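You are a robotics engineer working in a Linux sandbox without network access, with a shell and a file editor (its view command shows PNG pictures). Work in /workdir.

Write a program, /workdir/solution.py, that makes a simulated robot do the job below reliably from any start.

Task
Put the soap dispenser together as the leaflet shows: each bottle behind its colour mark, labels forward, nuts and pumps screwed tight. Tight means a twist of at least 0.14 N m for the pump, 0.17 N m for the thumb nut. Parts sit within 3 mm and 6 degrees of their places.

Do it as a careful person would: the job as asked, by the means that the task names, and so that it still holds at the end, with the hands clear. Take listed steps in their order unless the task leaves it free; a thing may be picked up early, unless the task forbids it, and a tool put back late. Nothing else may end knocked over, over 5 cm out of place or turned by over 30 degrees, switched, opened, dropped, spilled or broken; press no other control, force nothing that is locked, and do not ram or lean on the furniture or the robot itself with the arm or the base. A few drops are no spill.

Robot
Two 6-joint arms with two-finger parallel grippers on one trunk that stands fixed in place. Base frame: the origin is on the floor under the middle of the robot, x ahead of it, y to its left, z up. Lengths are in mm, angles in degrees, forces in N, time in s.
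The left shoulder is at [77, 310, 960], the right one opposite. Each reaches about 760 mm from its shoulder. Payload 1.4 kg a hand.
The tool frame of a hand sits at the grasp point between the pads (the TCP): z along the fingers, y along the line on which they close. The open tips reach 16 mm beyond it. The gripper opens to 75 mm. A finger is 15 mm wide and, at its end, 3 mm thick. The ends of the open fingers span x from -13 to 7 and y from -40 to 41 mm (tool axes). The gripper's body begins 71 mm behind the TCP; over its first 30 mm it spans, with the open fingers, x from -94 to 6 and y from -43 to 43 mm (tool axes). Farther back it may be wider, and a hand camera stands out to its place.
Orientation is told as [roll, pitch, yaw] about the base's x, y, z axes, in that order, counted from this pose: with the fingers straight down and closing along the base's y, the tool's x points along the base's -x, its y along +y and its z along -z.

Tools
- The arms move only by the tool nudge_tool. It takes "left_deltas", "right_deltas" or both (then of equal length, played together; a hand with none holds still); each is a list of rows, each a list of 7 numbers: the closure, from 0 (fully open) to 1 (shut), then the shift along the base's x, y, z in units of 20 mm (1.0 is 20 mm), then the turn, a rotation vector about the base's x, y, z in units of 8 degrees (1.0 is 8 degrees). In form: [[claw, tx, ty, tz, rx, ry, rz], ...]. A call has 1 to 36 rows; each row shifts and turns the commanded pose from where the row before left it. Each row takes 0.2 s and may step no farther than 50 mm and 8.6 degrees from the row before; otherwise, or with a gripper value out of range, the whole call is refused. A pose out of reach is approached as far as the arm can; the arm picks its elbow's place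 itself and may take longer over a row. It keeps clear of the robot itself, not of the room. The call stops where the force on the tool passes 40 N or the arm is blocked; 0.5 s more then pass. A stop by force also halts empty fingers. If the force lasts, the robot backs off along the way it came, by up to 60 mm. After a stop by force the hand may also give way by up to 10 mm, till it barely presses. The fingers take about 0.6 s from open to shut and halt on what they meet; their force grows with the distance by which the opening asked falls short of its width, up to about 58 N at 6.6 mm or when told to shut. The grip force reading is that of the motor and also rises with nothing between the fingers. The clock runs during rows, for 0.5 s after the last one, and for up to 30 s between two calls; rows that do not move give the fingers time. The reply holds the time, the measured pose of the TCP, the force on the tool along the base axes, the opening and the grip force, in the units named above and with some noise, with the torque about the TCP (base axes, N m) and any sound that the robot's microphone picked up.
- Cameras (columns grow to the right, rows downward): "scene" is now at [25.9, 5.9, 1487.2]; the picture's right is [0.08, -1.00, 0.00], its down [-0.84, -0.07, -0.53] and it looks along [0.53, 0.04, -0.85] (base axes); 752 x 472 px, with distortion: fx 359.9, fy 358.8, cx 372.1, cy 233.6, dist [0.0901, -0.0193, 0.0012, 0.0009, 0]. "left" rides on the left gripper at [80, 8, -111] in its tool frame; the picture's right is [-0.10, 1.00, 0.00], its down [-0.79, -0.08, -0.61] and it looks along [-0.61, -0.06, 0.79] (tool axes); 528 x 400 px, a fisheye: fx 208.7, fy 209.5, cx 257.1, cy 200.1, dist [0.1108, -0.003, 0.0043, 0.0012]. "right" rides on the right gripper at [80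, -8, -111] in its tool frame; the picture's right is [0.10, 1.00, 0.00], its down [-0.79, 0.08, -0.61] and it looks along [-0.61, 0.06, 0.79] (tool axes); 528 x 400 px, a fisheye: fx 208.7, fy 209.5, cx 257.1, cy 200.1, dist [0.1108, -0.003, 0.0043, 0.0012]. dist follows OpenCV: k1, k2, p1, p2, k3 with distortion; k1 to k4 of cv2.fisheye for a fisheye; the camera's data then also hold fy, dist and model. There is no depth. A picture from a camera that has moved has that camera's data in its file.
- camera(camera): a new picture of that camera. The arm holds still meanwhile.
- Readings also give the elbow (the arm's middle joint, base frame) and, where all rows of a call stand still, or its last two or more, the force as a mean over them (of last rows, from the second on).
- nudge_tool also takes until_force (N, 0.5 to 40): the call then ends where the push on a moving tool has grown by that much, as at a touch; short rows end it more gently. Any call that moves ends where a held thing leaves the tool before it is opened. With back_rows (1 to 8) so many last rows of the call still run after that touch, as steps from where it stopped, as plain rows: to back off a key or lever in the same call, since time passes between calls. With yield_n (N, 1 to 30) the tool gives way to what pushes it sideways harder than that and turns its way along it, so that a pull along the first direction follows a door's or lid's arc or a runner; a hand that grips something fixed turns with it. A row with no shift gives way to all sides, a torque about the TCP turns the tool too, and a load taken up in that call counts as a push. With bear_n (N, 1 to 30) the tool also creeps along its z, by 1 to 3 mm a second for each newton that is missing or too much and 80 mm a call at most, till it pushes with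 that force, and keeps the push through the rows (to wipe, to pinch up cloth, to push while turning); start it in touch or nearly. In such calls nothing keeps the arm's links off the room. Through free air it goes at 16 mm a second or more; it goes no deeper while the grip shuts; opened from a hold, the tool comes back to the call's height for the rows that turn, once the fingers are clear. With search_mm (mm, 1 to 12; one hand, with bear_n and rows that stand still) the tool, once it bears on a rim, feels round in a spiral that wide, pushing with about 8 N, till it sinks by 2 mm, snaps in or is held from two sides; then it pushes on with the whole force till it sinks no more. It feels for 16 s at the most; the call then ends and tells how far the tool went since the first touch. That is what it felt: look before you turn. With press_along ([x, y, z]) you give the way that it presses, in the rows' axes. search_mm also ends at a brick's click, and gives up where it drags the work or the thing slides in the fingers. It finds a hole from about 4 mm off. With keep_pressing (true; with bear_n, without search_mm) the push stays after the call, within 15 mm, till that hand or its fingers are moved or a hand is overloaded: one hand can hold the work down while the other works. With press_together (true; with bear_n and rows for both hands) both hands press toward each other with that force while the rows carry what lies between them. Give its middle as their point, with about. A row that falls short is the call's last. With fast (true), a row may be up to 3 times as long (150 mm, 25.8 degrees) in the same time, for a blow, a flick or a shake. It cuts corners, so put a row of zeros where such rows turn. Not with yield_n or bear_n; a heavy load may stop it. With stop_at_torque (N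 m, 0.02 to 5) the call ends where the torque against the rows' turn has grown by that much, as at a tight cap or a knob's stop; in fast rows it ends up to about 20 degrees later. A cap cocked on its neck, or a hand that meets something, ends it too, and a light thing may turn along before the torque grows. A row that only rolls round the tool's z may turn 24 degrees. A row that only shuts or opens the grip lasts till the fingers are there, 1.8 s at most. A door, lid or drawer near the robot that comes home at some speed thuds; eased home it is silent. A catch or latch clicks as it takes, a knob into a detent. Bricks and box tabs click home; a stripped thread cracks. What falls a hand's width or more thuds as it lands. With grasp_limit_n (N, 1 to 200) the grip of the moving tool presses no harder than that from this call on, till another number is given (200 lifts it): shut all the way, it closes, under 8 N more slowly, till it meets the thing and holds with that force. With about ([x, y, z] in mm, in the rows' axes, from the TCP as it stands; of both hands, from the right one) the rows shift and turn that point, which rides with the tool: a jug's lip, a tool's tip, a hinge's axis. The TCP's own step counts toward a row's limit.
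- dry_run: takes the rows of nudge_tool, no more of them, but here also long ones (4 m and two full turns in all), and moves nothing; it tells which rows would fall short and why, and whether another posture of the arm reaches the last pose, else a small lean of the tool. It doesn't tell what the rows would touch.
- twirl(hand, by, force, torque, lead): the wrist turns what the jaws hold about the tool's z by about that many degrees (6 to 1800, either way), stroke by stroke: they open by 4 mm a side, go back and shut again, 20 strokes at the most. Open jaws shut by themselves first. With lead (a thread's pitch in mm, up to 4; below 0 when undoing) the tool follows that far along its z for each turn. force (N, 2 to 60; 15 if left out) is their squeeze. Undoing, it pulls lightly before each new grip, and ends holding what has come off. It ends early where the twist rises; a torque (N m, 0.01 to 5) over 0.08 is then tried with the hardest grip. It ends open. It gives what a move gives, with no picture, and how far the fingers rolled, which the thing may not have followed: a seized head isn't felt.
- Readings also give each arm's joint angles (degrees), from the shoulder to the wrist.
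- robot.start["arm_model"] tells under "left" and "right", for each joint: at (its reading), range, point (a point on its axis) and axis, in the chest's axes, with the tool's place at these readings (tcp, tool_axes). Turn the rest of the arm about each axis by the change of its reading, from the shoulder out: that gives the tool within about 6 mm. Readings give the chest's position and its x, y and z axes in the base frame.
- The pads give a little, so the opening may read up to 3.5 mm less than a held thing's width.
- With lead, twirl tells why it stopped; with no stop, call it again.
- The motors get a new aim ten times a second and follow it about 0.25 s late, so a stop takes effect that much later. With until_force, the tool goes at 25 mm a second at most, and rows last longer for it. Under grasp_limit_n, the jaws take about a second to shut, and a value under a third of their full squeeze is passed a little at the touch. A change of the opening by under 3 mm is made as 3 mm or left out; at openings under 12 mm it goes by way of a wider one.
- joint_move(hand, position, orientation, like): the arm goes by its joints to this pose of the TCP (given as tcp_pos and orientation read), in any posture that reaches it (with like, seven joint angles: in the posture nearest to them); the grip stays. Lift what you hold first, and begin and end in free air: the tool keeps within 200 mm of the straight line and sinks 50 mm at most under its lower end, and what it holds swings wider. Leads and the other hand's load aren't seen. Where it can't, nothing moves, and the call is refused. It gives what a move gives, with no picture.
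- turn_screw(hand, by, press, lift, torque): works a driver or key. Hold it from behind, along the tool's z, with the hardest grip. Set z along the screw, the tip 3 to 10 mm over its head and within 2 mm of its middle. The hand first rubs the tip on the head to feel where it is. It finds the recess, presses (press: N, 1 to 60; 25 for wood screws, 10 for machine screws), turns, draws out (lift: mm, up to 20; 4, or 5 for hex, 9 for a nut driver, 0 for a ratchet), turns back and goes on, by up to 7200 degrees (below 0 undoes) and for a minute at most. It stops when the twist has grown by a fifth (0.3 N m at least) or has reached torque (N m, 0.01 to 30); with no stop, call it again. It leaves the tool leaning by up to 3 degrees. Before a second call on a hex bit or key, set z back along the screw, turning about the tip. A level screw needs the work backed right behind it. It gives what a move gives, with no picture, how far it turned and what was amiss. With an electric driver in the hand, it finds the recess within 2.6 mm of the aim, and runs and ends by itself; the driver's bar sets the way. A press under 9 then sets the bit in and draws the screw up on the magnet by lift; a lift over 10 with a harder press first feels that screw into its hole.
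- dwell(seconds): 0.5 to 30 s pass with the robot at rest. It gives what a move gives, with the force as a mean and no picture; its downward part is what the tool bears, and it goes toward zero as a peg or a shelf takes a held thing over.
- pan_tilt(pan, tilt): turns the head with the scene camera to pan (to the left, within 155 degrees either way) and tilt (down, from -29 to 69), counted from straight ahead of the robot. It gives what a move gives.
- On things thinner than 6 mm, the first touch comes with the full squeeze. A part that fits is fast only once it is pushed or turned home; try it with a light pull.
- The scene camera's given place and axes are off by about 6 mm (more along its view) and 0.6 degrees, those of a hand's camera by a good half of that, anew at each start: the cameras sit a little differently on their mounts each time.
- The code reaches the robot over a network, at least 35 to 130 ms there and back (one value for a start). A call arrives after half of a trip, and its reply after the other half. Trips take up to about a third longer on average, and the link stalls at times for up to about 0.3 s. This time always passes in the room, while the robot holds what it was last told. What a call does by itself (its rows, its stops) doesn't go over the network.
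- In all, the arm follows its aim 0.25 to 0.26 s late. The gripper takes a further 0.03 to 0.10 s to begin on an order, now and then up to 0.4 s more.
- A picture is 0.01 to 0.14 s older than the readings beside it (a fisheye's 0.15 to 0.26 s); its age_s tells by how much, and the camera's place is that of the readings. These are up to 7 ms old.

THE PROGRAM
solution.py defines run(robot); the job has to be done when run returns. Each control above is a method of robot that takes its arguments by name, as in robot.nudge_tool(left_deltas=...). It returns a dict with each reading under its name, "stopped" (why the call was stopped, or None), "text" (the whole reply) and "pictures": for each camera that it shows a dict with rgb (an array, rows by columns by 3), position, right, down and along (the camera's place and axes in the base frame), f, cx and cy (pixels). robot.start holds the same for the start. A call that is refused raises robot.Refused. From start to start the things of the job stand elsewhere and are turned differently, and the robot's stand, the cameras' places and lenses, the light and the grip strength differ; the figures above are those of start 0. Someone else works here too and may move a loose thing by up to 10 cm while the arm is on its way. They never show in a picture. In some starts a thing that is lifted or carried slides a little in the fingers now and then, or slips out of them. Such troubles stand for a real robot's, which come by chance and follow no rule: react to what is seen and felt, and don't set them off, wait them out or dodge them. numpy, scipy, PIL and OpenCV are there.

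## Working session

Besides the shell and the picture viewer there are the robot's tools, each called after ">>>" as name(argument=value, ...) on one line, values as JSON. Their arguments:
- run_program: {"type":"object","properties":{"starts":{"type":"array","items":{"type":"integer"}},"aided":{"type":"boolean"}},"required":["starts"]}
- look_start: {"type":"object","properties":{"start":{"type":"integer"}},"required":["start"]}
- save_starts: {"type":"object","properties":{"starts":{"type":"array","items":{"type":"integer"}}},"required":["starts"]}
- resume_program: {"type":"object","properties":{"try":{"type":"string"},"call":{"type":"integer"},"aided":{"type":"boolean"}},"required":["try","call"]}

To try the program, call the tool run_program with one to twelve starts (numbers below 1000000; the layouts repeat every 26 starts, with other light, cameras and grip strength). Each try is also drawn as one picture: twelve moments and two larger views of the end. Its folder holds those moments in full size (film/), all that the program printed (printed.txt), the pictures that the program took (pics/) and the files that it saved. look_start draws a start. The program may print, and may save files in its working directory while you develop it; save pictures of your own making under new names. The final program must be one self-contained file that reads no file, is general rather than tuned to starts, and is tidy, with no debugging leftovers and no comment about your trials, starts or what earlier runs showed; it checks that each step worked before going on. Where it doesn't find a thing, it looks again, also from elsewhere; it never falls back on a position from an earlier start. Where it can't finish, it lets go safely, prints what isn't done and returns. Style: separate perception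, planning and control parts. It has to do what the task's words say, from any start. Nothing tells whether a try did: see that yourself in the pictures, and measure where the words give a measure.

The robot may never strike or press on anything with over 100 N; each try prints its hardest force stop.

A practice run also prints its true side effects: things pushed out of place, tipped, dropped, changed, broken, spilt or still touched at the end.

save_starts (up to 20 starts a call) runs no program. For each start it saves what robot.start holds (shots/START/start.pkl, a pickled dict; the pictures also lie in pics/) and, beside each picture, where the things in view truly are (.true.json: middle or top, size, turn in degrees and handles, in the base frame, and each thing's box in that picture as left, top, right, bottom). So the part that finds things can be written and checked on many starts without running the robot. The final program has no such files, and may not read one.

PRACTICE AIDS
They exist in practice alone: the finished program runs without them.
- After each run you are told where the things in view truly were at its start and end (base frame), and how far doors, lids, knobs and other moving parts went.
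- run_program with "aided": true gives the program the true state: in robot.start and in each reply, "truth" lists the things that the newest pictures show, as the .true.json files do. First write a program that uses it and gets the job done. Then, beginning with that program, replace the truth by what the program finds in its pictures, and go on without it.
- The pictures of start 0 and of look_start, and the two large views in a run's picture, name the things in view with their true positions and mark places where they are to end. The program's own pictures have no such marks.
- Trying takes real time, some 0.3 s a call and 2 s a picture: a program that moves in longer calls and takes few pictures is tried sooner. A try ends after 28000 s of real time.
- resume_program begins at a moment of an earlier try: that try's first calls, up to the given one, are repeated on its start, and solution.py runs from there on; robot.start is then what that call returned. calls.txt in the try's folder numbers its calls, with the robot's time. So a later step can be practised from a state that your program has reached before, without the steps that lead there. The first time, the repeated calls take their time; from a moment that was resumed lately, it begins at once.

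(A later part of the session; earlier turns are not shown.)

```bash
cd /workdir; cat src/m3_vision.py src/m4_world.py
```

```text
# ==================================================================================================
# Perception: pictures
# ==================================================================================================

GAMMA = 2.2
CLEAR_EDGE = 0.035        # the contrast at which an edge counts by half
PAINTS = {                # ranges of log brightness against the picture's median, log red / green, log blue / green
    "orange": ((-9, 0.55, -9), (9, 9, -0.9)), "green": ((-9, -9, -9), (9, -0.4, -0.4)),
    "white": ((-0.6, -0.15, -0.5), (9, 0.32, 0.12)), "grey": ((-1.2, -0.25, -0.26), (9, 0.25, 0.28)),
    "brass": ((-1.5, -0.15, -9), (9, 0.95, -0.52)), "black": ((-99, -9, -9), (-0.8, 9, 9))}
Outline = namedtuple("Outline", "points pixels normals weights share")


def picture_pose(picture):
    u, _, v = np.linalg.svd(np.array([picture["right"], picture["down"], picture["along"]], float).T)
    return frame(u @ v, picture["position"])


def colour_cast(tones):
    """The tint of light and camera, taken from the least warm surfaces in a picture."""
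    tints = tones[tones[:, 0] > -1.5][::7, 1:]
    order = np.argsort(tints[:, 0] - tints[:, 1])
    return np.median(tints[order[len(order) // 20:len(order) // 4]], 0)


class View:
    """One picture with its lens, its edges and the pose that its camera is believed to have."""

    def __init__(self, picture, camera):
        self.camera, self.pose = camera, picture_pose(picture)
        self.focal = np.array([picture["f"], picture["fy"]])
        self.centre = np.array([picture["cx"], picture["cy"]])
        self.lens, self.fisheye = [float(k) for k in picture["dist"]], picture["model"] == "fisheye"
        self.light = cv2.GaussianBlur((picture["rgb"].astype(np.float32) / 255) ** GAMMA, (0, 0), 0.6)
        self.valid = np.zeros(self.light.shape[:2], np.uint8)
        self.valid[3:-3, 3:-3] = 1
        if self.fisheye:
            rows, columns = np.indices(self.valid.shape)
            self.valid[np.hypot(columns - self.centre[0], rows - self.centre[1]) > 1.25 * self.focal[0]] = 0
        self.free = self.valid.copy()
        red, green, blue = cv2.split(self.light)
        grey = (red + green + blue) / 3
        self.middle = np.median(grey[self.valid > 0])
        self.gain = 1 / GAMMA / self.middle / (cv2.GaussianBlur(grey, (0, 0), 1) / self.middle + 0.08) ** 0.77
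        channels = np.dstack([grey, 1.2 * (red - blue), 1.6 * green - 0.8 * (red + blue)])
        self.slopes = [cv2.Sobel(channels, cv2.CV_32F, *way, ksize=3) / 8 for way in ((1, 0), (0, 1))]
        red, green, blue = cv2.split(self.light + 0.01 * self.middle)
        self.tones = np.log(np.dstack([grey / self.middle + 0.01, red / green, blue / green]))
        self.tones[..., 1:] -= colour_cast(self.tones[self.valid > 0])
        self._edge_maps = {}

    def cover(self, fingers):
        """Blind the view where the gripper is; the fingers' corners are given in the base frame."""
        hand = np.zeros_like(self.free)
        for corners in fingers:
            corners = np.insert(corners, 4, 1.6 * corners[4] - 0.6 * corners[5], 0)
            shares = np.linspace(0, 1, 4)[None, :, None]
            rim = corners[:, None] * (1 - shares) + np.roll(corners, -1, 0)[:, None] * shares
            cv2.fillPoly(hand, [np.rint(self.project(rim.reshape(-1, 3))).astype(np.int32)], 1)
        hand[int(min(self.project(corners[3])[1] for corners in fingers)) - 2:] = 1
        self.free = self.valid & (1 - cv2.dilate(hand, np.ones((7, 7), np.uint8)))

    def through_lens(self, points):
        """Pixels of points in the camera's own frame."""
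        x, y, z = points[..., 0], points[..., 1], points[..., 2]
        k = self.lens
        if self.fisheye:
            off = np.sqrt(x * x + y * y) + 1e-9
            angle = np.arctan2(off, z)
            s = angle * angle
            scale = angle * (1 + s * (k[0] + s * (k[1] + s * (k[2] + s * k[3])))) / off
            x, y = x * scale, y * scale
        else:
            x, y = x / np.maximum(z, 1e-3), y / np.maximum(z, 1e-3)
            s = np.minimum(x * x + y * y, 4)
            scale = 1 + s * (k[0] + s * (k[1] + s * k[4]))
            x, y = (x * scale + 2 * k[2] * x * y + k[3] * (s + 2 * x * x),
                    y * scale + 2 * k[3] * x * y + k[2] * (s + 2 * y * y))
        return np.stack([x, y], -1) * self.focal + self.centre

    def project(self, points):
        return self.through_lens((points - self.pose[:3, 3]) @ self.pose[:3, :3])

    def pixel_size(self, point):
        return length(point - self.pose[:3, 3]) / self.focal[0]

    def index(self, pixels):
        rows, columns = self.valid.shape
        return (np.clip(pixels[..., 1] + 0.5, 0, rows - 1).astype(int),
                np.clip(pixels[..., 0] + 0.5, 0, columns - 1).astype(int))

    @staticmethod
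    def sample(image, pixels, order=cv2.INTER_LINEAR):
        return cv2.remap(image, pixels.astype(np.float32), None, order)

    def paint_share(self, paint, points):
        """The share of these points (the last but one index) that show a paint; unseen ones count by half."""
        at, (low, high) = self.index(self.project(points)), PAINTS[paint]
        return np.where(self.free[at], ((self.tones[at] > low) & (self.tones[at] < high)).all(-1), 0.5).mean(-1)

    def unhidden(self, points, others):
        shown = np.ones(len(points), bool)
        for shape, pose in others:
            into = inverse(pose)
            shown &= ~shape.hides(carry(into, self.pose[:3, 3]), carry(into, points))
        return shown

    def outline(self, shape, pose, others=(), region=None):
        """A part's visible edge samples (points in its own frame), with the share of it in sight."""
        local, tangents, weights = shape.edges(carry(inverse(pose), self.pose[:3, 3]))
        points = carry(pose, local)
        pixels = self.project(points)
        along = (self.project(points + 0.1 * tangents @ pose[:3, :3].T) - pixels) / 0.1
        stretch = length(along) + 1e-12
        keep = stretch * self.pixel_size(points) > 0.25
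        weights = weights * np.minimum(1, stretch * shape.spacing / 2.5)
        whole = weights[keep].sum() + 1e-9
        keep &= (self.free if region is None else region)[self.index(pixels)] > 0
        keep &= (points - self.pose[:3, 3]) @ self.pose[:3, 2] > 0
        keep[keep] = self.unhidden(points[keep], others)
        normals = along[:, ::-1] * (-1, 1) / stretch[:, None]
        return Outline(local[keep], pixels[keep], normals[keep], weights[keep], weights[keep].sum() / whole)

    def edges_near(self, outline, reach, region):
        """For each sample, the offsets and strengths of the four best edges across it."""
        steps = np.arange(-reach - 1, reach + 1.01, 0.5)
        normals = outline.normals[:, None]
        tangents = normals[..., ::-1] * (1, -1)
        pixels = outline.pixels[:, None] + steps[:, None] * normals
        gx, gy = (sum(self.sample(slope, pixels + aside * tangents, cv2.INTER_CUBIC) for aside in (-1, 0, 1)) / 3
                  for slope in self.slopes)
        across = length(gx * normals[..., :1] + gy * normals[..., 1:])
        along = length(gx * tangents[..., :1] + gy * tangents[..., 1:])[:, 1:-1]
        before, here, after, pixels = across[:, :-2], across[:, 1:-1], across[:, 2:], pixels[:, 1:-1]
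        peak = (here > before) & (here >= after) & (region[self.index(pixels)] > 0)
        offsets = steps[1:-1] + peak * 0.25 * (before - after) / np.minimum(before - 2 * here + after, -1e-9)
        contrast = np.maximum(here - 1.2 * along, 0) * self.sample(self.gain, pixels)
        strengths = peak * contrast ** 2 / (contrast ** 2 + CLEAR_EDGE ** 2)
        best = np.argsort(-strengths, 1)[:, :4]
        return np.take_along_axis(offsets, best, 1), np.take_along_axis(strengths, best, 1)

    def edge_maps(self, spread):
        """For twelve directions, how much an edge within so many pixels stands out from the clutter."""
        if spread not in self._edge_maps:
            maps, (gx, gy) = [], self.slopes
            disc = cv2.getStructuringElement(cv2.MORPH_ELLIPSE, (2 * spread + 1,) * 2)
            for angle in np.arange(12) * np.pi / 12:
                c, s = np.float32(np.cos(angle)), np.float32(np.sin(angle))
                contrast = np.maximum(length(gx * c + gy * s) - 2 * length(gy * c - gx * s), 0) * self.gain
                strength = contrast ** 2 / (contrast ** 2 + CLEAR_EDGE ** 2) * self.free
                strength = cv2.GaussianBlur(cv2.dilate(strength, disc), (0, 0), 0.5 + 0.4 * spread)
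                maps.append((strength - 0.6 * cv2.blur(strength, (6 * spread + 9,) * 2)) * self.free)
            self._edge_maps[spread] = np.array(maps)
        return self._edge_maps[spread]

    def edge_score(self, pixels, normals, weights, spread):
        """How well each of many placings (the first index of pixels) of an outline meets edges."""
        directions = np.rint(np.arctan2(normals[:, 1], normals[:, 0]) / np.pi * 12).astype(int) % 12
        return self.edge_maps(spread)[(directions, *self.index(pixels))] @ weights / weights.sum()

    def pixel_slopes(self, points, normals):
        """Pixels moved along each normal for a millimetre along each base axis."""
        ahead, behind = (self.project(points[:, None] + step * AXES) for step in (0.05, -0.05))
        return ((ahead - behind) * normals[:, None]).sum(2) / 0.1

    def aimed(self, points, normals, weights, span):
        """The camera pose, within so many degrees of the believed one, that best puts points on edges."""
        local = carry(inverse(self.pose), points)
        ahead = local.mean(0) / length(local.mean(0))
        right = np.cross(AXES[1], ahead) / length(np.cross(AXES[1], ahead))
        steps = np.arange(-np.ceil(span / 0.7), span / 0.7 + 1) * 0.7
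        swings = np.array([rotation(a * right + b * np.cross(ahead, right)) for a in steps for b in steps])
        trials = []
        for closer in (-12, 0, 12) if span > 4 else (0,):
            for roll in (-5, -2.5, 0, 2.5, 5) if span > 4 else (0,):
                turns = swings @ rotation(roll * ahead)
                scores = self.edge_score(self.through_lens((local - closer * ahead) @ turns), normals, weights, 2)
                trials.append((scores.max(), frame(turns[scores.argmax()], closer * ahead)))
        return self.pose @ max(trials, key=lambda trial: trial[0])[1]


# ==================================================================================================
# Perception: where everything is
# ==================================================================================================

# Means and spreads of an arm's errors. Five rows go by joint: offset, sag per N m, backlash, scale
# error per 50 degrees, and a rest that changes with posture. The last is the pose of its mounting.
ARM_MEANS = np.array([[0, 0, 0, 0, 0, 0], [0, 0.1, -0.05, 0.3, 0.5, -1.0],
                      [-0.16, -0.07, -0.04, -0.07, -0.15, -0.21], [0, -0.3, 0, 0, 0, -0.07],
                      [0, 0, 0, 0, 0, 0], [0, -1.5, -1.5, 0, -1.0, 0]])
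ARM_SPREADS = np.array([[1.0, 1.2, 1.5, 2.0, 2.0, 2.0], [0, 0.15, 0.25, 0.6, 1.2, 0.6],
                        [0.04, 0.04, 0.04, 0.04, 0.04, 0.05], [0.15, 0.5, 0.3, 0.5, 0.6, 0.1],
                        [0.07, 0.07, 0.09, 0.12, 0.14, 0.14], [9, 3, 3, 0.25, 0.3, 0.3]])
MID_POSTURE = np.array([0, 15, 100, 55, 0, 0])
HAND_CAMERA_SPREAD = (3.5, 2.5, 3.5, 0.35, 0.35, 0.35)
SCENE_CAMERA_SPREAD = (6, 6, 10, 0.6, 0.6, 0.6)
DOUBTFUL = 0.3            # an outline that meets edges less than this is left out of a fit

Node = namedtuple("Node", "parent home slots")
Match = namedtuple("Match", "quality share weakest")


def spread_on_plane(shift, yaw):
    return np.array([shift, shift, 0, 0, 0, yaw], float)


def turn_columns(points, axes):
    """The twists (about the base origin) of one degree round each of these axes."""
    return np.vstack([np.cross(points, axes).T * DEGREE, axes.T])


def offset_frame(home, offset):
    return frame(rotation(offset[3:]) @ home[:3, :3], home[:3, 3] + offset[:3])


class World:
    """A tree of frames whose errors share one Kalman filter.

    The roots are the base (None) and the two tools ("left", "right"). A part hangs on the base,
    on the holder once it is fitted, or on a tool while it is held.
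    """

    def __init__(self, start):
        self.state, self.covariance = np.zeros(0), np.zeros((0, 0))
        self.nodes, self.shapes = {}, {}
        self.arm_slots, self.joints, self.play, self.openings = {}, {}, {}, {}
        for hand in SIDE:
            self.arm_slots[hand] = self._allot(36)
            self._reset(self.arm_slots[hand], ARM_MEANS.ravel(), ARM_SPREADS.ravel())
            tool = read_pose(start, hand)
            self.joints[hand], self.play[hand] = joints_at(hand, tool), np.zeros(6)
            self.openings[hand] = start[hand + "_gripper_width"]
            mount = inverse(tool) @ picture_pose(start["pictures"][hand])
            self.put(hand + " camera", mount, HAND_CAMERA_SPREAD, hand)
            self.put(hand + " fingers", frame(), np.zeros(6), hand)

    def copy(self):
        other = copy.copy(self)
        other.__dict__ = {name: value.copy() for name, value in self.__dict__.items()}
        return other

    def _allot(self, count):
        self.state, self.covariance = np.pad(self.state, (0, count)), np.pad(self.covariance, (0, count))
        return np.arange(len(self.state) - count, len(self.state))

    def _reset(self, slots, values, spreads):
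        self.state[slots] = values
        self.covariance[slots] = self.covariance[:, slots] = 0
        self.covariance[slots, slots] = np.square(spreads)

    # ---- frames

    def put(self, name, pose, spread, parent=None, shape=None):
        """Believe anew that a thing has this pose in its parent's frame."""
        slots = self.nodes[name].slots if name in self.nodes else self._allot(6)
        self.nodes[name] = Node(parent, pose, slots)
        self._reset(slots, 0, spread)
        if shape is not None:
            self.shapes[name] = shape

    def loosen(self, name, spread):
        self.displace(name, 0, np.diag(spread))

    def displace(self, name, offset, doubts):
        """Believe that a thing has moved by this offset, give or take any mix of these further offsets."""
        slots = self.nodes[name].slots
        self.state[slots] += offset
        self.covariance[np.ix_(slots, slots)] += doubts.T @ doubts

    def forget(self, name):
        self.shapes.pop(name, None)

    def parent(self, name):
        return self.nodes[name].parent

    def held(self, hand):
        return next((name for name in self.shapes if self.parent(name) == hand), None)

    def pose(self, name, within=None):
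        if within is not None:
            return inverse(self.pose(within)) @ self.pose(name)
        if name is None:
            return frame()
        if name in SIDE:
            return self.true_links(name, self.joints[name], self.play[name])[-1] @ TOOL
        node = self.nodes[name]
        return self.pose(node.parent) @ offset_frame(node.home, self.state[node.slots])

    def jacobian(self, name):
        """The twist of a frame, about the base origin, for a unit of each state."""
        if name is None:
            return np.zeros((6, len(self.state)))
        if name in SIDE:
            J, slots = self.jacobian(None), self.arm_slots[name]
            joints, play = self.joints[name], self.play[name]
            columns = turn_columns(*joint_axes(self.true_links(name, joints, play)))
            J[:, slots[:30]] = np.hstack([columns * row for row in self._factors(name, joints, play)])
            J[:, slots[30:]] = np.hstack([np.eye(6, 3), turn_columns(shoulder(name), AXES)])
            return J
        node = self.nodes[name]
        J, axes = self.jacobian(node.parent), self.pose(node.parent)[:3, :3]
        J[:3, node.slots[:3]] = axes
        J[:, node.slots[3:]] = turn_columns(self.pose(name)[:3, 3], axes.T)
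        return J

    def relative_jacobian(self, name, other, point):
        J = self.jacobian(name) - self.jacobian(other)
        J[:3] += np.cross(J[3:].T, point).T * DEGREE
        return J

    def doubt(self, name, other):
        """Standard deviations of one frame's pose against another's, along and about the base axes."""
        J = self.relative_jacobian(name, other, self.pose(name)[:3, 3])
        return np.sqrt(np.maximum(np.diag(J @ self.covariance @ J.T), 0))

    # ---- arms

    @staticmethod
    def _factors(hand, joints, play):
        return np.array([np.ones(6), weight_torques(link_frames(hand, joints)), play,
                         (joints - MID_POSTURE) / 50, np.ones(6)])

    def _joint_errors(self, hand, joints, play):
        return (self.state[self.arm_slots[hand][:30]].reshape(5, 6) * self._factors(hand, joints, play)).sum(0)

    def _mounting(self, hand):
        home = moved(*shoulder(hand))
        return offset_frame(home, self.state[self.arm_slots[hand][30:]]) @ inverse(home)

    def true_links(self, hand, joints, play):
        mounting = self._mounting(hand)
        return [mounting @ T for T in link_frames(hand, joints + self._joint_errors(hand, joints, play))]

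    def motor_joints(self, hand, pose, play=np.zeros(6)):
        """The joint readings at which the tool truly has this pose."""
        joints = true = joints_at(hand, inverse(self._mounting(hand)) @ pose)
        for _ in range(3):
            joints = true - self._joint_errors(hand, joints, play)
        return joints

    def arm_moved(self, hand, joints, play, opening):
        travel = length(joints - self.joints[hand]) + 2 * length(play - self.play[hand])
        kept, slots = np.exp(-travel / 40), self.arm_slots[hand][24:30]
        self.state[slots] *= kept
        self.covariance[slots] *= kept
        self.covariance[:, slots] *= kept
        self.covariance[slots, slots] += (1 - kept ** 2) * ARM_SPREADS[4] ** 2
        self.joints[hand], self.play[hand], self.openings[hand] = joints, play, opening

    # ---- pictures

    def doubt_camera(self, camera):
        """Allow for a camera aiming somewhat off where it is believed to."""
        hand = self.parent(camera)
        slots = self.arm_slots[hand][24:30] if hand else self.nodes[camera].slots[3:]
        self.covariance[slots, slots] += 0.5 ** 2

    def view(self, picture, camera):
        view = View(picture, camera + " camera")
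        if camera not in SIDE and (view.camera not in self.nodes
                                   or abs(self.nodes[view.camera].home - view.pose)[:3, :3].max() > 0.01):
            self.put(view.camera, view.pose, SCENE_CAMERA_SPREAD)
        view.pose = self.pose(view.camera)
        if camera in SIDE:
            self._fit(view, {camera + " fingers": finger_shape(camera, self.openings[camera])}, region=view.valid)
            view.cover([carry(self.pose(camera), corners) for corners in finger_corners(camera, self.openings[camera])])
        return view

    def solids(self, *without):
        return [(shape, self.pose(name)) for name, shape in self.shapes.items() if name not in without]

    def observe(self, view, without=()):
        """Learn from a picture. Returns how well each thing in it matched, and how much of it showed."""
        view.pose = self.pose(view.camera)
        shapes = {name: shape for name, shape in self.shapes.items()
                  if name not in without and view.outline(shape, self.pose(name)).weights.sum() > 4}
        return self._fit(view, shapes, guess=self._first_guess(view, shapes))

    def adjust(self, view, name):
        """Fit one thing, which is nearly where it is believed to be."""
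        return self._fit(view, {name: self.shapes[name]}).get(name, Match(0.0, 0.0, 0.0))

    def _first_guess(self, view, shapes):
        """Where the camera's aim is too uncertain for a local fit, search for it."""
        names = [name for name in shapes if self.parent(name) not in SIDE]
        if not names:
            return None
        span = min(self.doubt(name, view.camera)[:3].max() / view.pixel_size(self.pose(name)[:3, 3])
                   for name in names) / view.focal[0] / DEGREE * 3
        outlines = [view.outline(shapes[name], self.pose(name), self.solids(name)) for name in names]
        points = np.vstack([carry(self.pose(name), o.points) for name, o in zip(names, outlines)])
        if span < 1.2 or len(points) < 40:
            return None
        some = slice(None, None, 1 + len(points) // 400)
        aimed = view.aimed(points[some], np.vstack([o.normals for o in outlines])[some],
                           np.concatenate([o.weights for o in outlines])[some], min(span, 9))
        change, middle = view.pose @ inverse(aimed), points.mean(0)
        J = np.mean([self.relative_jacobian(name, view.camera, middle) for name in names], 0)
        spread = J @ self.covariance @ J.T + np.diag([1, 1, 1, 1.5, 1.5, 1.5]) ** 2
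        twist = np.r_[carry(change, middle) - middle, turn_vector(change)]
        return self.state + self.covariance @ J.T @ np.linalg.solve(spread, twist)

    def _fit(self, view, shapes, guess=None, region=None):
        """An iterated Kalman update on the outlines' distances from edges, from coarse to fine."""
        region = view.free if region is None else region
        prior, covariance, matches = self.state, self.covariance, {}
        self.state = prior if guess is None else guess
        for blur in (4, 2.5, 1.5, 1, 0.7):
            view.pose = self.pose(view.camera)
            outlines = {name: view.outline(shape, self.pose(name), self.solids(name) if name in self.shapes else (),
                                           region) for name, shape in shapes.items()}
            outlines = {name: o for name, o in outlines.items() if len(o.points) > 5}
            edges = {name: view.edges_near(o, int(np.ceil(2.5 * blur)), region) for name, o in outlines.items()}
            for _ in range(3 if outlines else 0):
                view.pose = self.pose(view.camera)
                size = 6 * len(outlines)
                J, information, pull = np.zeros((size, len(prior))), np.zeros((size, size)), np.zeros(size)
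                for i, (name, outline) in enumerate(outlines.items()):
                    at, pose = slice(6 * i, 6 * i + 6), self.pose(name)
                    J[at] = self.relative_jacobian(name, view.camera, pose[:3, 3])
                    information[at, at], pull[at], matches[name] = edge_evidence(view, pose, outline, *edges[name], blur)
                gain = self.covariance @ J.T @ np.linalg.inv(np.eye(size) + information @ J @ self.covariance @ J.T)
                self.state = prior + gain @ (pull + information @ J @ (self.state - prior))
                covariance = self.covariance - gain @ information @ J @ self.covariance
        self.covariance = (covariance + covariance.T) / 2
        view.pose = self.pose(view.camera)
        return matches


def edge_evidence(view, pose, outline, offsets, strengths, blur):
    """What the edges near an outline say of a part's twist: information, pull, and the match's quality."""
    points = carry(pose, outline.points)
    offsets = offsets - ((view.project(points) - outline.pixels) * outline.normals).sum(1)[:, None]
    votes = strengths * np.exp(-0.5 * (offsets / blur) ** 2)
    total = votes.sum(1)
    weights = outline.weights * total / (total + 0.15)
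    quality = weights.sum() / outline.weights.sum()
    met, whole = (outline.normals.T * w @ outline.normals + 0.01 * np.eye(2) for w in (weights, outline.weights))
    match = Match(quality, outline.share, np.linalg.eigvals(np.linalg.solve(whole, met)).real.min())
    weights = weights / (1 + blur ** 2) * (quality > DOUBTFUL)
    slopes = view.pixel_slopes(points, outline.normals)
    rows = np.hstack([slopes, np.cross(points - pose[:3, 3], slopes) * DEGREE])
    information = rows.T @ (rows * weights[:, None])
    pull = 1.3 * rows.T @ (weights * (votes * offsets).sum(1) / (total + 1e-9))
    # The model's own errors do not average out over the samples: they set a floor, most of all in depth.
    middle = points.mean(0)
    sight, size = middle - view.pose[:3, 3], length(points - middle).mean() + 2
    floor = 0.2 * view.pixel_size(middle)
    noise = np.diag([floor] * 3 + [floor / size / DEGREE] * 3) ** 2
    noise[:3, :3] += np.outer(sight, sight) * (0.8 * floor / size) ** 2
    damping = np.linalg.inv(np.eye(6) + information @ noise)
    return damping @ information, damping @ pull, match
```

```bash
cd /workdir; cat src/m5_finder.py
```

```text
# ==================================================================================================
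# Perception: finding things and reading labels
# ==================================================================================================

FOUND = 0.5               # the least rating at which a thing counts as found
GONE, CONFIRMED = 0.32, 0.47      # the likeness below which a thing has gone, and above which it is surely there
WORK_AREA = ((180, -460), (660, 680))
LABEL_LINES = grid(np.linspace(-13, 13, 14), [-BOTTLE_HALF], [51.0, 57.7, 64.5])   # above, on and below the bold text
Sighting = namedtuple("Sighting", "rating pose")

# The angles by which a fallen part may be tipped, and the turns about its own axis that put another side down.
STANCES = {"bottle": ((22, 45, 68, 90, 108), (0,)), "nut": (range(30, 181, 30), (0,)),
           "pump": ((25, 50, 75, 90, 105), (0, 90, 180, 270)),
           "plate": ((10, 20, 30, 45), (0, 90)), "pan": ((15, 30, 90, 165, 180), (0, 90))}
STRAY = 165.0             # how far a part may have got from where it was last known to be
KEPT_VIEW_SPREAD = (1, 1, 1, 0.2, 0.2, 0.2)


def scan(views, spreads, shape, poses, shifts):
    """Try an outline at each pose with each shift. Returns each pose's best sighting, the best first."""
    sightings, everywhere = [], np.ones(np.max([view.free.shape for view in views], 0), np.uint8)
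    for pose in poses:
        patches = carry(pose, shape.patches) + shifts[:, None]
        paint = np.mean([view.paint_share(shape.paint, patches) for view in views], 0)
        tried, scores = shifts[paint > 0.55], 0.2 * paint[paint > 0.55]
        if len(tried):
            for view, spread in zip(views, spreads):
                outline = view.outline(shape, pose, region=everywhere)
                if len(outline.points) > 5:
                    some = slice(None, None, 1 + len(outline.points) * len(views) // 130)
                    pixels = view.project(carry(pose, outline.points[some]) + tried[:, None])
                    scores += view.edge_score(pixels, outline.normals[some], outline.weights[some], spread) / len(views)
            sightings.append(Sighting(scores.max(), moved(*tried[scores.argmax()]) @ pose))
    return best_first(sightings)


def best_first(sightings):
    return sorted(sightings, key=lambda sighting: -sighting.rating)


def alike(shape, a, b, shift, turn):
    return length(a[:3, 3] - b[:3, 3]) < shift and abs(wrap(heading(a) - heading(b), shape.period)) < turn


def ground(world, point):
    """The height of the board or the table under a point."""
    for name in world.shapes:
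        if name.endswith("board") and (abs(carry(inverse(world.pose(name)), point)[:2]) - BOARD[:2]).max() < 8:
            return TABLE + BOARD[2]
    return TABLE


def is_over_holder(world, pose):
    return "holder" in world.shapes and (abs(carry(inverse(world.pose("holder")), pose[:3, 3])[:2]) < BASE[:2]).all()


def upright_sightings(world, view, shape, height):
    """Search the work area for an upright thing. Without a height, it stands on the ground."""
    low, high = np.array(WORK_AREA, float)
    step, size = 3 * view.pixel_size(np.r_[(low + high) / 2, TABLE + 40]), length(shape.rows[:, :2]).max()
    counts = np.ceil((high - low) / min(14 * step, 2 * size)).astype(int)
    half = (high - low) / counts / 2
    tiles = grid(*(np.linspace(a + h, b - h, count) for a, b, h, count in zip(low, high, half, counts)))
    shifts = grid(*(np.linspace(-h, h, 2 + int(2 * h / step)) for h in half), [0])
    yaw_step = min(15.0, 1.7 * step / size / DEGREE)
    yaws = np.linspace(0, shape.period, int(np.ceil(shape.period / yaw_step)), endpoint=False)
    poses = [upright(x, y, height or ground(world, (x, y, TABLE)), yaw) for x, y in tiles for yaw in yaws]
    sightings = scan([view], [2], shape, poses, shifts)
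    if height:
        return sightings
    return [Sighting(rating, grounded(world, view, pose)) for rating, pose in sightings[:200]]


def grounded(world, view, pose):
    """A pose slid along its line of sight to the height of the ground."""
    ray = pose[:3, 3] - view.pose[:3, 3]
    return moved(*ray * (ground(world, pose[:3, 3]) - pose[2, 3]) / ray[2]) @ pose


def is_vacant(world, name, pose):
    """Whether no other thing of some height is known to stand where this pose would put a thing."""
    if name.endswith("board"):
        others = [other for other in world.shapes if other.endswith("board") and other != name]
        return all(length(world.pose(other)[:2, 3] - pose[:2, 3]) > 2 * BOARD[0] for other in others)
    patches = carry(pose, THINGS[name][0].patches)
    return all(shape.gap(carry(inverse(other), patches)).mean() > 2 for shape, other in world.solids(name))


def find(world, view, name, refuted):
    """Look for an upright thing in a picture, and believe the best sighting. Returns whether there was one.

    The first height is the likeliest. Poses at which a closer look did not show it come last.
    """
    view.pose = world.pose(view.camera)
    (shape, heights), poses = THINGS[name], []
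    for rank, height in enumerate(heights):
        distinct = []
        for _, pose in upright_sightings(world, view, shape, height):
            if not any(alike(shape, pose, other, 14, 25) for other in distinct) and is_vacant(world, name, pose):
                distinct.append(pose)
                if len(distinct) == 6:
                    break
        poses += [(0.8 ** rank, pose) for pose in distinct]
    best = Sighting(0.0, None)
    for odds, pose in poses:
        trial = world.copy()
        trial.put(name, pose, spread_on_plane(8, 6 if shape.period > 1 else 0), None, shape)
        quality, share, _ = trial.adjust(view, name)
        paint = view.paint_share(shape.paint, carry(trial.pose(name), shape.patches))
        rating = quality * min(1.0, 0.4 + share) * min(1.0, 0.3 + paint)
        if rating > FOUND:
            rating *= odds * 0.5 ** any(alike(shape, trial.pose(name), other, 12, 15) for other in refuted)
            best = max(best, Sighting(rating, trial.pose(name)), key=lambda sighting: sighting.rating)
    if best.pose is not None:
        world.put(name, best.pose, spread_on_plane(10, 6 if shape.period > 1 else 0), None, shape)
        world.adjust(view, name)
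    view.pose = world.pose(view.camera)
    return best.pose is not None


def likeness(world, view, name, match):
    """How much a picture looks like a thing where that is believed to be, by its outline and its paint."""
    shape = world.shapes[name]
    paint = view.paint_share(shape.paint, carry(world.pose(name), shape.patches))
    return (match.quality + match.weakest) / 2 + 0.1 * (paint - 0.5)


def spreads_for(views, point, slack):
    """So many millimetres at a point, as whole pixels of each view."""
    return [int(np.clip(round(slack / view.pixel_size(point)), 1, 5)) for view in views]


def stray_sightings(world, views, name, place):
    """Search round a place for a part in any stance, on the ground or on top of other things."""
    shape, (tips, spins) = THINGS[name][0], STANCES[family(name)]
    size = length(shape.points - shape.middle).max()
    step = np.clip(size / 5, 4, 10)
    yaws = np.arange(0, 360, min(30, 1.4 * step / size / DEGREE))
    stances = [turned(z=yaw) for yaw in yaws[yaws < shape.period]]
    stances += [turned(z=yaw) @ turned(x=tip) @ turned(z=spin) for tip in tips for spin in spins for yaw in yaws]
    stances = [stance @ moved(*-shape.middle) for stance in stances]
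    stances = [moved(z=-carry(stance, shape.points)[:, 2].min()) @ stance for stance in stances]
    across = np.arange(-STRAY / 3, STRAY / 3, step)
    shifts, sightings = grid(across, across, np.arange(0, 136, 9)), []
    for tile in grid([-1, 0, 1], [-1, 0, 1], [0]) * STRAY * 2 / 3 + (*place[:2], TABLE):
        gaps = [other.gap(carry(inverse(pose), tile + shifts)) for other, pose in world.solids(name)]
        sightings += scan(views, spreads_for(views, tile, step / 2), shape, [moved(*tile) @ stance for stance in stances],
                          shifts[np.min([shifts[:, 2], *gaps], 0) < 14])
    return best_first(sightings)


def climbed(views, shape, sighting):
    """A sighting made better by ever smaller turns and shifts."""
    levers = np.array([length(np.cross(shape.points - shape.middle, axis)).mean() for axis in AXES])
    for slack in (4.5, 4.5, 3, 3, 2):
        turns = [np.zeros(3), *(sense * turn for turn in np.diag(slack / levers / DEGREE) for sense in (-1, 1))]
        poses = [sighting.pose @ about(shape.middle, turned(*turn)) for turn in turns]
        spreads = spreads_for(views, sighting.pose[:3, 3], slack)
        sighting = (scan(views, spreads, shape, poses, slack * grid(*[[-1, 0, 1]] * 3)) or [sighting])[0]
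    return sighting


def fitted(world, views, name, pose):
    """A part's pose fitted to pictures that were taken earlier, rated by how much they look like it."""
    trial, likenesses, shares = world.copy(), [], []
    trial.put(name, pose, (4, 4, 4, 5, 5, 5), None, THINGS[name][0])
    for view in map(copy.copy, views * 2):
        trial.put(view.camera, view.pose, KEPT_VIEW_SPREAD)
        match = trial.adjust(view, name)
        likenesses.append(likeness(trial, view, name, match))
        shares.append(match.share)
    last = slice(len(views), None)
    return Sighting(np.dot(likenesses[last], shares[last]) / (sum(shares[last]) + 0.3), trial.pose(name))


def find_stray(world, views, name, place):
    """The best sighting, in several pictures, of a part that has fallen or been moved near a place."""
    shape, solids = THINGS[name][0], world.solids(name)

    def likeliest(sightings, count, slack):
        """The best ones that differ from each other and that rest on something without passing through it."""
        chosen = []
        for sighting in best_first(sightings):
            points = carry(sighting.pose, shape.points)
            if (len(chosen) < count and all(length(points - other).mean() > 2 * slack for other, _ in chosen)
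                    and -slack < clearance(points, solids) < slack + 5 and is_vacant(world, name, sighting.pose)):
                chosen.append((points, sighting))
        return [sighting for _, sighting in chosen]

    sightings = [climbed(views, shape, sighting) for sighting in likeliest(stray_sightings(world, views, name, place), 50, 9)]
    sightings = [fitted(world, views, name, pose) for _, pose in likeliest(sightings, 8, 6)]
    return (likeliest(sightings, 1, 5) or [Sighting(0.0, None)])[0]


def follow_slide(world, view, name):
    """Allow for a held part having slid down or swung between the pads, if that fits clearly better."""
    hand, shape = world.parent(name), world.shapes[name]
    down = -world.pose(hand)[2, :3] * (1, 0, 1)
    lever = world.pose(name, hand)[:3, 3] - (0, 0, 9)
    ways = np.array([[*down / max(length(down), 0.1), 0, 0, 0], [*np.cross(AXES[1], lever) * DEGREE, *AXES[1]]])

    def supposing(amounts, spread):
        trial = world.copy()
        trial.displace(name, np.dot(amounts, ways), spread * ways)
        return trial

    def glance(amounts):
        outline = view.outline(shape, supposing(amounts, 0).pose(name))
        return view.edge_score(outline.pixels, outline.normals, outline.weights, 1) if len(outline.points) else 0

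    def rating(amounts, spread):
        trial = supposing(amounts, spread)
        match = trial.adjust(view, name)
        rated = likeness(trial, view, name, match) * match.share ** 0.3 - 0.002 * length(np.array(amounts))
        view.pose = world.pose(view.camera)
        return rated

    guesses = sorted(grid([0, 3, 6, 9, 12], np.arange(-12, 13, 4)), key=glance)[-4:]
    best, amounts = max((rating(amounts, 2.5), tuple(amounts)) for amounts in [(0, 0), *guesses])
    if best > rating((0, 0), 0.5) + 0.015:
        world.displace(name, np.dot(amounts, ways), 2.5 * ways)
    else:
        world.displace(name, 0, 0.5 * ways)


def label_pixels(view, side, others):
    """Where a bottle's side would show its text, and at how many pixels a millimetre (0 if it is hidden)."""
    points = carry(side, LABEL_LINES)
    pixels = view.project(points)
    if (carry(inverse(side), view.pose[:3, 3])[1] > -BOTTLE_HALF - 10 or not view.free[view.index(pixels)].all()
            or not view.unhidden(points, others).all()):
        return None, 0.0
    pixels = pixels.reshape(-1, 3, 2)
    along, across = pixels[-1, 1] - pixels[0, 1], pixels[7, 2] - pixels[7, 0]
    return pixels, abs(np.linalg.det([along, across])) / max(length(along), 12) / 13.5


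def label_evidence(world, view, name):
    """For each of a bottle's four sides, the log odds that this picture shows the label there."""
    evidence = np.zeros(4)
    for k in range(4):
        pixels, sharpness = label_pixels(view, world.pose(name) @ turned(z=90 * k), world.solids(name))
        if sharpness > 0.2:
            tones = view.sample(view.tones[..., 0], pixels)
            contrast = np.sort((tones[:, 0] + tones[:, 2]) / 2 - tones[:, 1])[3:-3].mean()
            evidence[k] = np.clip((contrast - min(0.25, 0.65 * (sharpness - 0.1))) / 0.03, -5, 5)
    return evidence


def label_odds(evidence):
    odds = np.exp(evidence - evidence.max())
    return odds / odds.sum()


class Watch:
    """Takes the pictures, and keeps the world and what is known of the labels up to date."""

    def __init__(self, robot, world):
        self.robot, self.world = robot, world
        self.labels = {name: np.zeros(4) for name in MARKS}
        self.refuted, self.suspects = {name: [] for name in THINGS}, set()
        self.strays = []          # parts that have left the place where they were last known to be
        self.blanks = {hand: world.copy().view(robot.start["pictures"][hand], hand) for hand in SIDE}

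    def picture(self, camera):
        return self.world.view(self.robot.camera(camera=camera)["pictures"][camera], camera)

    def imagine(self, hand, tool):
        """The view that a hand's camera would have from a tool pose."""
        view = copy.copy(self.blanks[hand])
        view.tool, view.pose = tool, tool @ self.world.pose(hand + " camera", hand)
        return view

    def learn(self, view):
        """Learn from a picture. Returns the things that it confirms, and those that have gone from their places."""
        world = self.world
        before = world.state.copy(), world.covariance.copy()
        matches = world.observe(view)
        standing = [match for name, match in matches.items() if world.parent(name) not in SIDE and match.share > 0.15]
        if standing and np.mean([match.quality for match in standing]) < 0.55:
            world.state, world.covariance = before
            world.doubt_camera(view.camera)
            matches = world.observe(view)
        likenesses = {name: likeness(world, view, name, match) for name, match in matches.items()}
        gone = [name for name in matches if matches[name].share > 0.3 and likenesses[name] < GONE]
        if gone:
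            world.state, world.covariance = before
            world.observe(view, gone)
        confirmed = [name for name in matches if matches[name].share > 0.15 and likenesses[name] > CONFIRMED]
        for name in MARKS.keys() & confirmed:
            weight = 0.5 if view.camera == "scene camera" else 1.0
            self.labels[name] = np.clip(self.labels[name] + weight * label_evidence(world, view, name), -8, 8)
        return confirmed, gone

    def see(self, hand, *expected):
        """Look with a hand's camera. The expected things must not have gone. Returns the things confirmed."""
        view, held = self.picture(hand), self.world.held(hand)
        if held:
            follow_slide(self.world, view, held)
        confirmed, gone = self.learn(view)
        for name in expected:
            if name in gone:
                if self.world.parent(name) not in SIDE:
                    self.suspects.add(name)
                    self.refuted[name].append(self.world.pose(name))
                raise Trouble(f"the {name} is not where it was")
        return confirmed

    def search(self, view, name):
        """Find a thing anew that stands upright."""
        world = self.world
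        if not find(world, view, name, self.refuted[name]):
            return
        if name in MARKS:
            self.labels[name] = np.zeros(4)
        if name in PUMPS and "pump board" in world.shapes:
            pose = upright(*world.pose(name)[:3, 3], heading(world.pose("pump board")))
            world.put(name, pose, spread_on_plane(6, 3))
            world.adjust(view, name)

    def search_stray(self, views, name, place):
        """Find a part anew that may lie anyhow near a place. Returns whether it was there."""
        world = self.world
        rating, pose = find_stray(world, views, name, place)
        if rating < CONFIRMED:
            return False
        parent = "holder" if is_over_holder(world, pose) else None
        world.put(name, inverse(world.pose(parent)) @ pose, (2, 2, 1.5, 2, 2, 2), parent, THINGS[name][0])
        if name in MARKS:
            self.labels[name] = np.zeros(4)
        return True

    def lose(self, name):
        """Stop believing that a thing is where it was."""
        self.world.put(name, self.world.pose(name), np.zeros(6))
        self.world.forget(name)
        if name in PARTS:
            self.strays.append(name)

    def survey(self):
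        """Check everything with the head camera, and search for what is missing, except for the strays."""
        world, view = self.world, self.picture("scene")
        gone = self.suspects.union(self.learn(view)[1]) & world.shapes.keys()
        for name in THINGS:
            if name in gone and world.parent(name) not in gone:
                self.lose(name)
        self.suspects.clear()
        for name in THINGS:
            if name not in world.shapes and name not in self.strays:
                self.search(view, name)
        self.learn(view)
```

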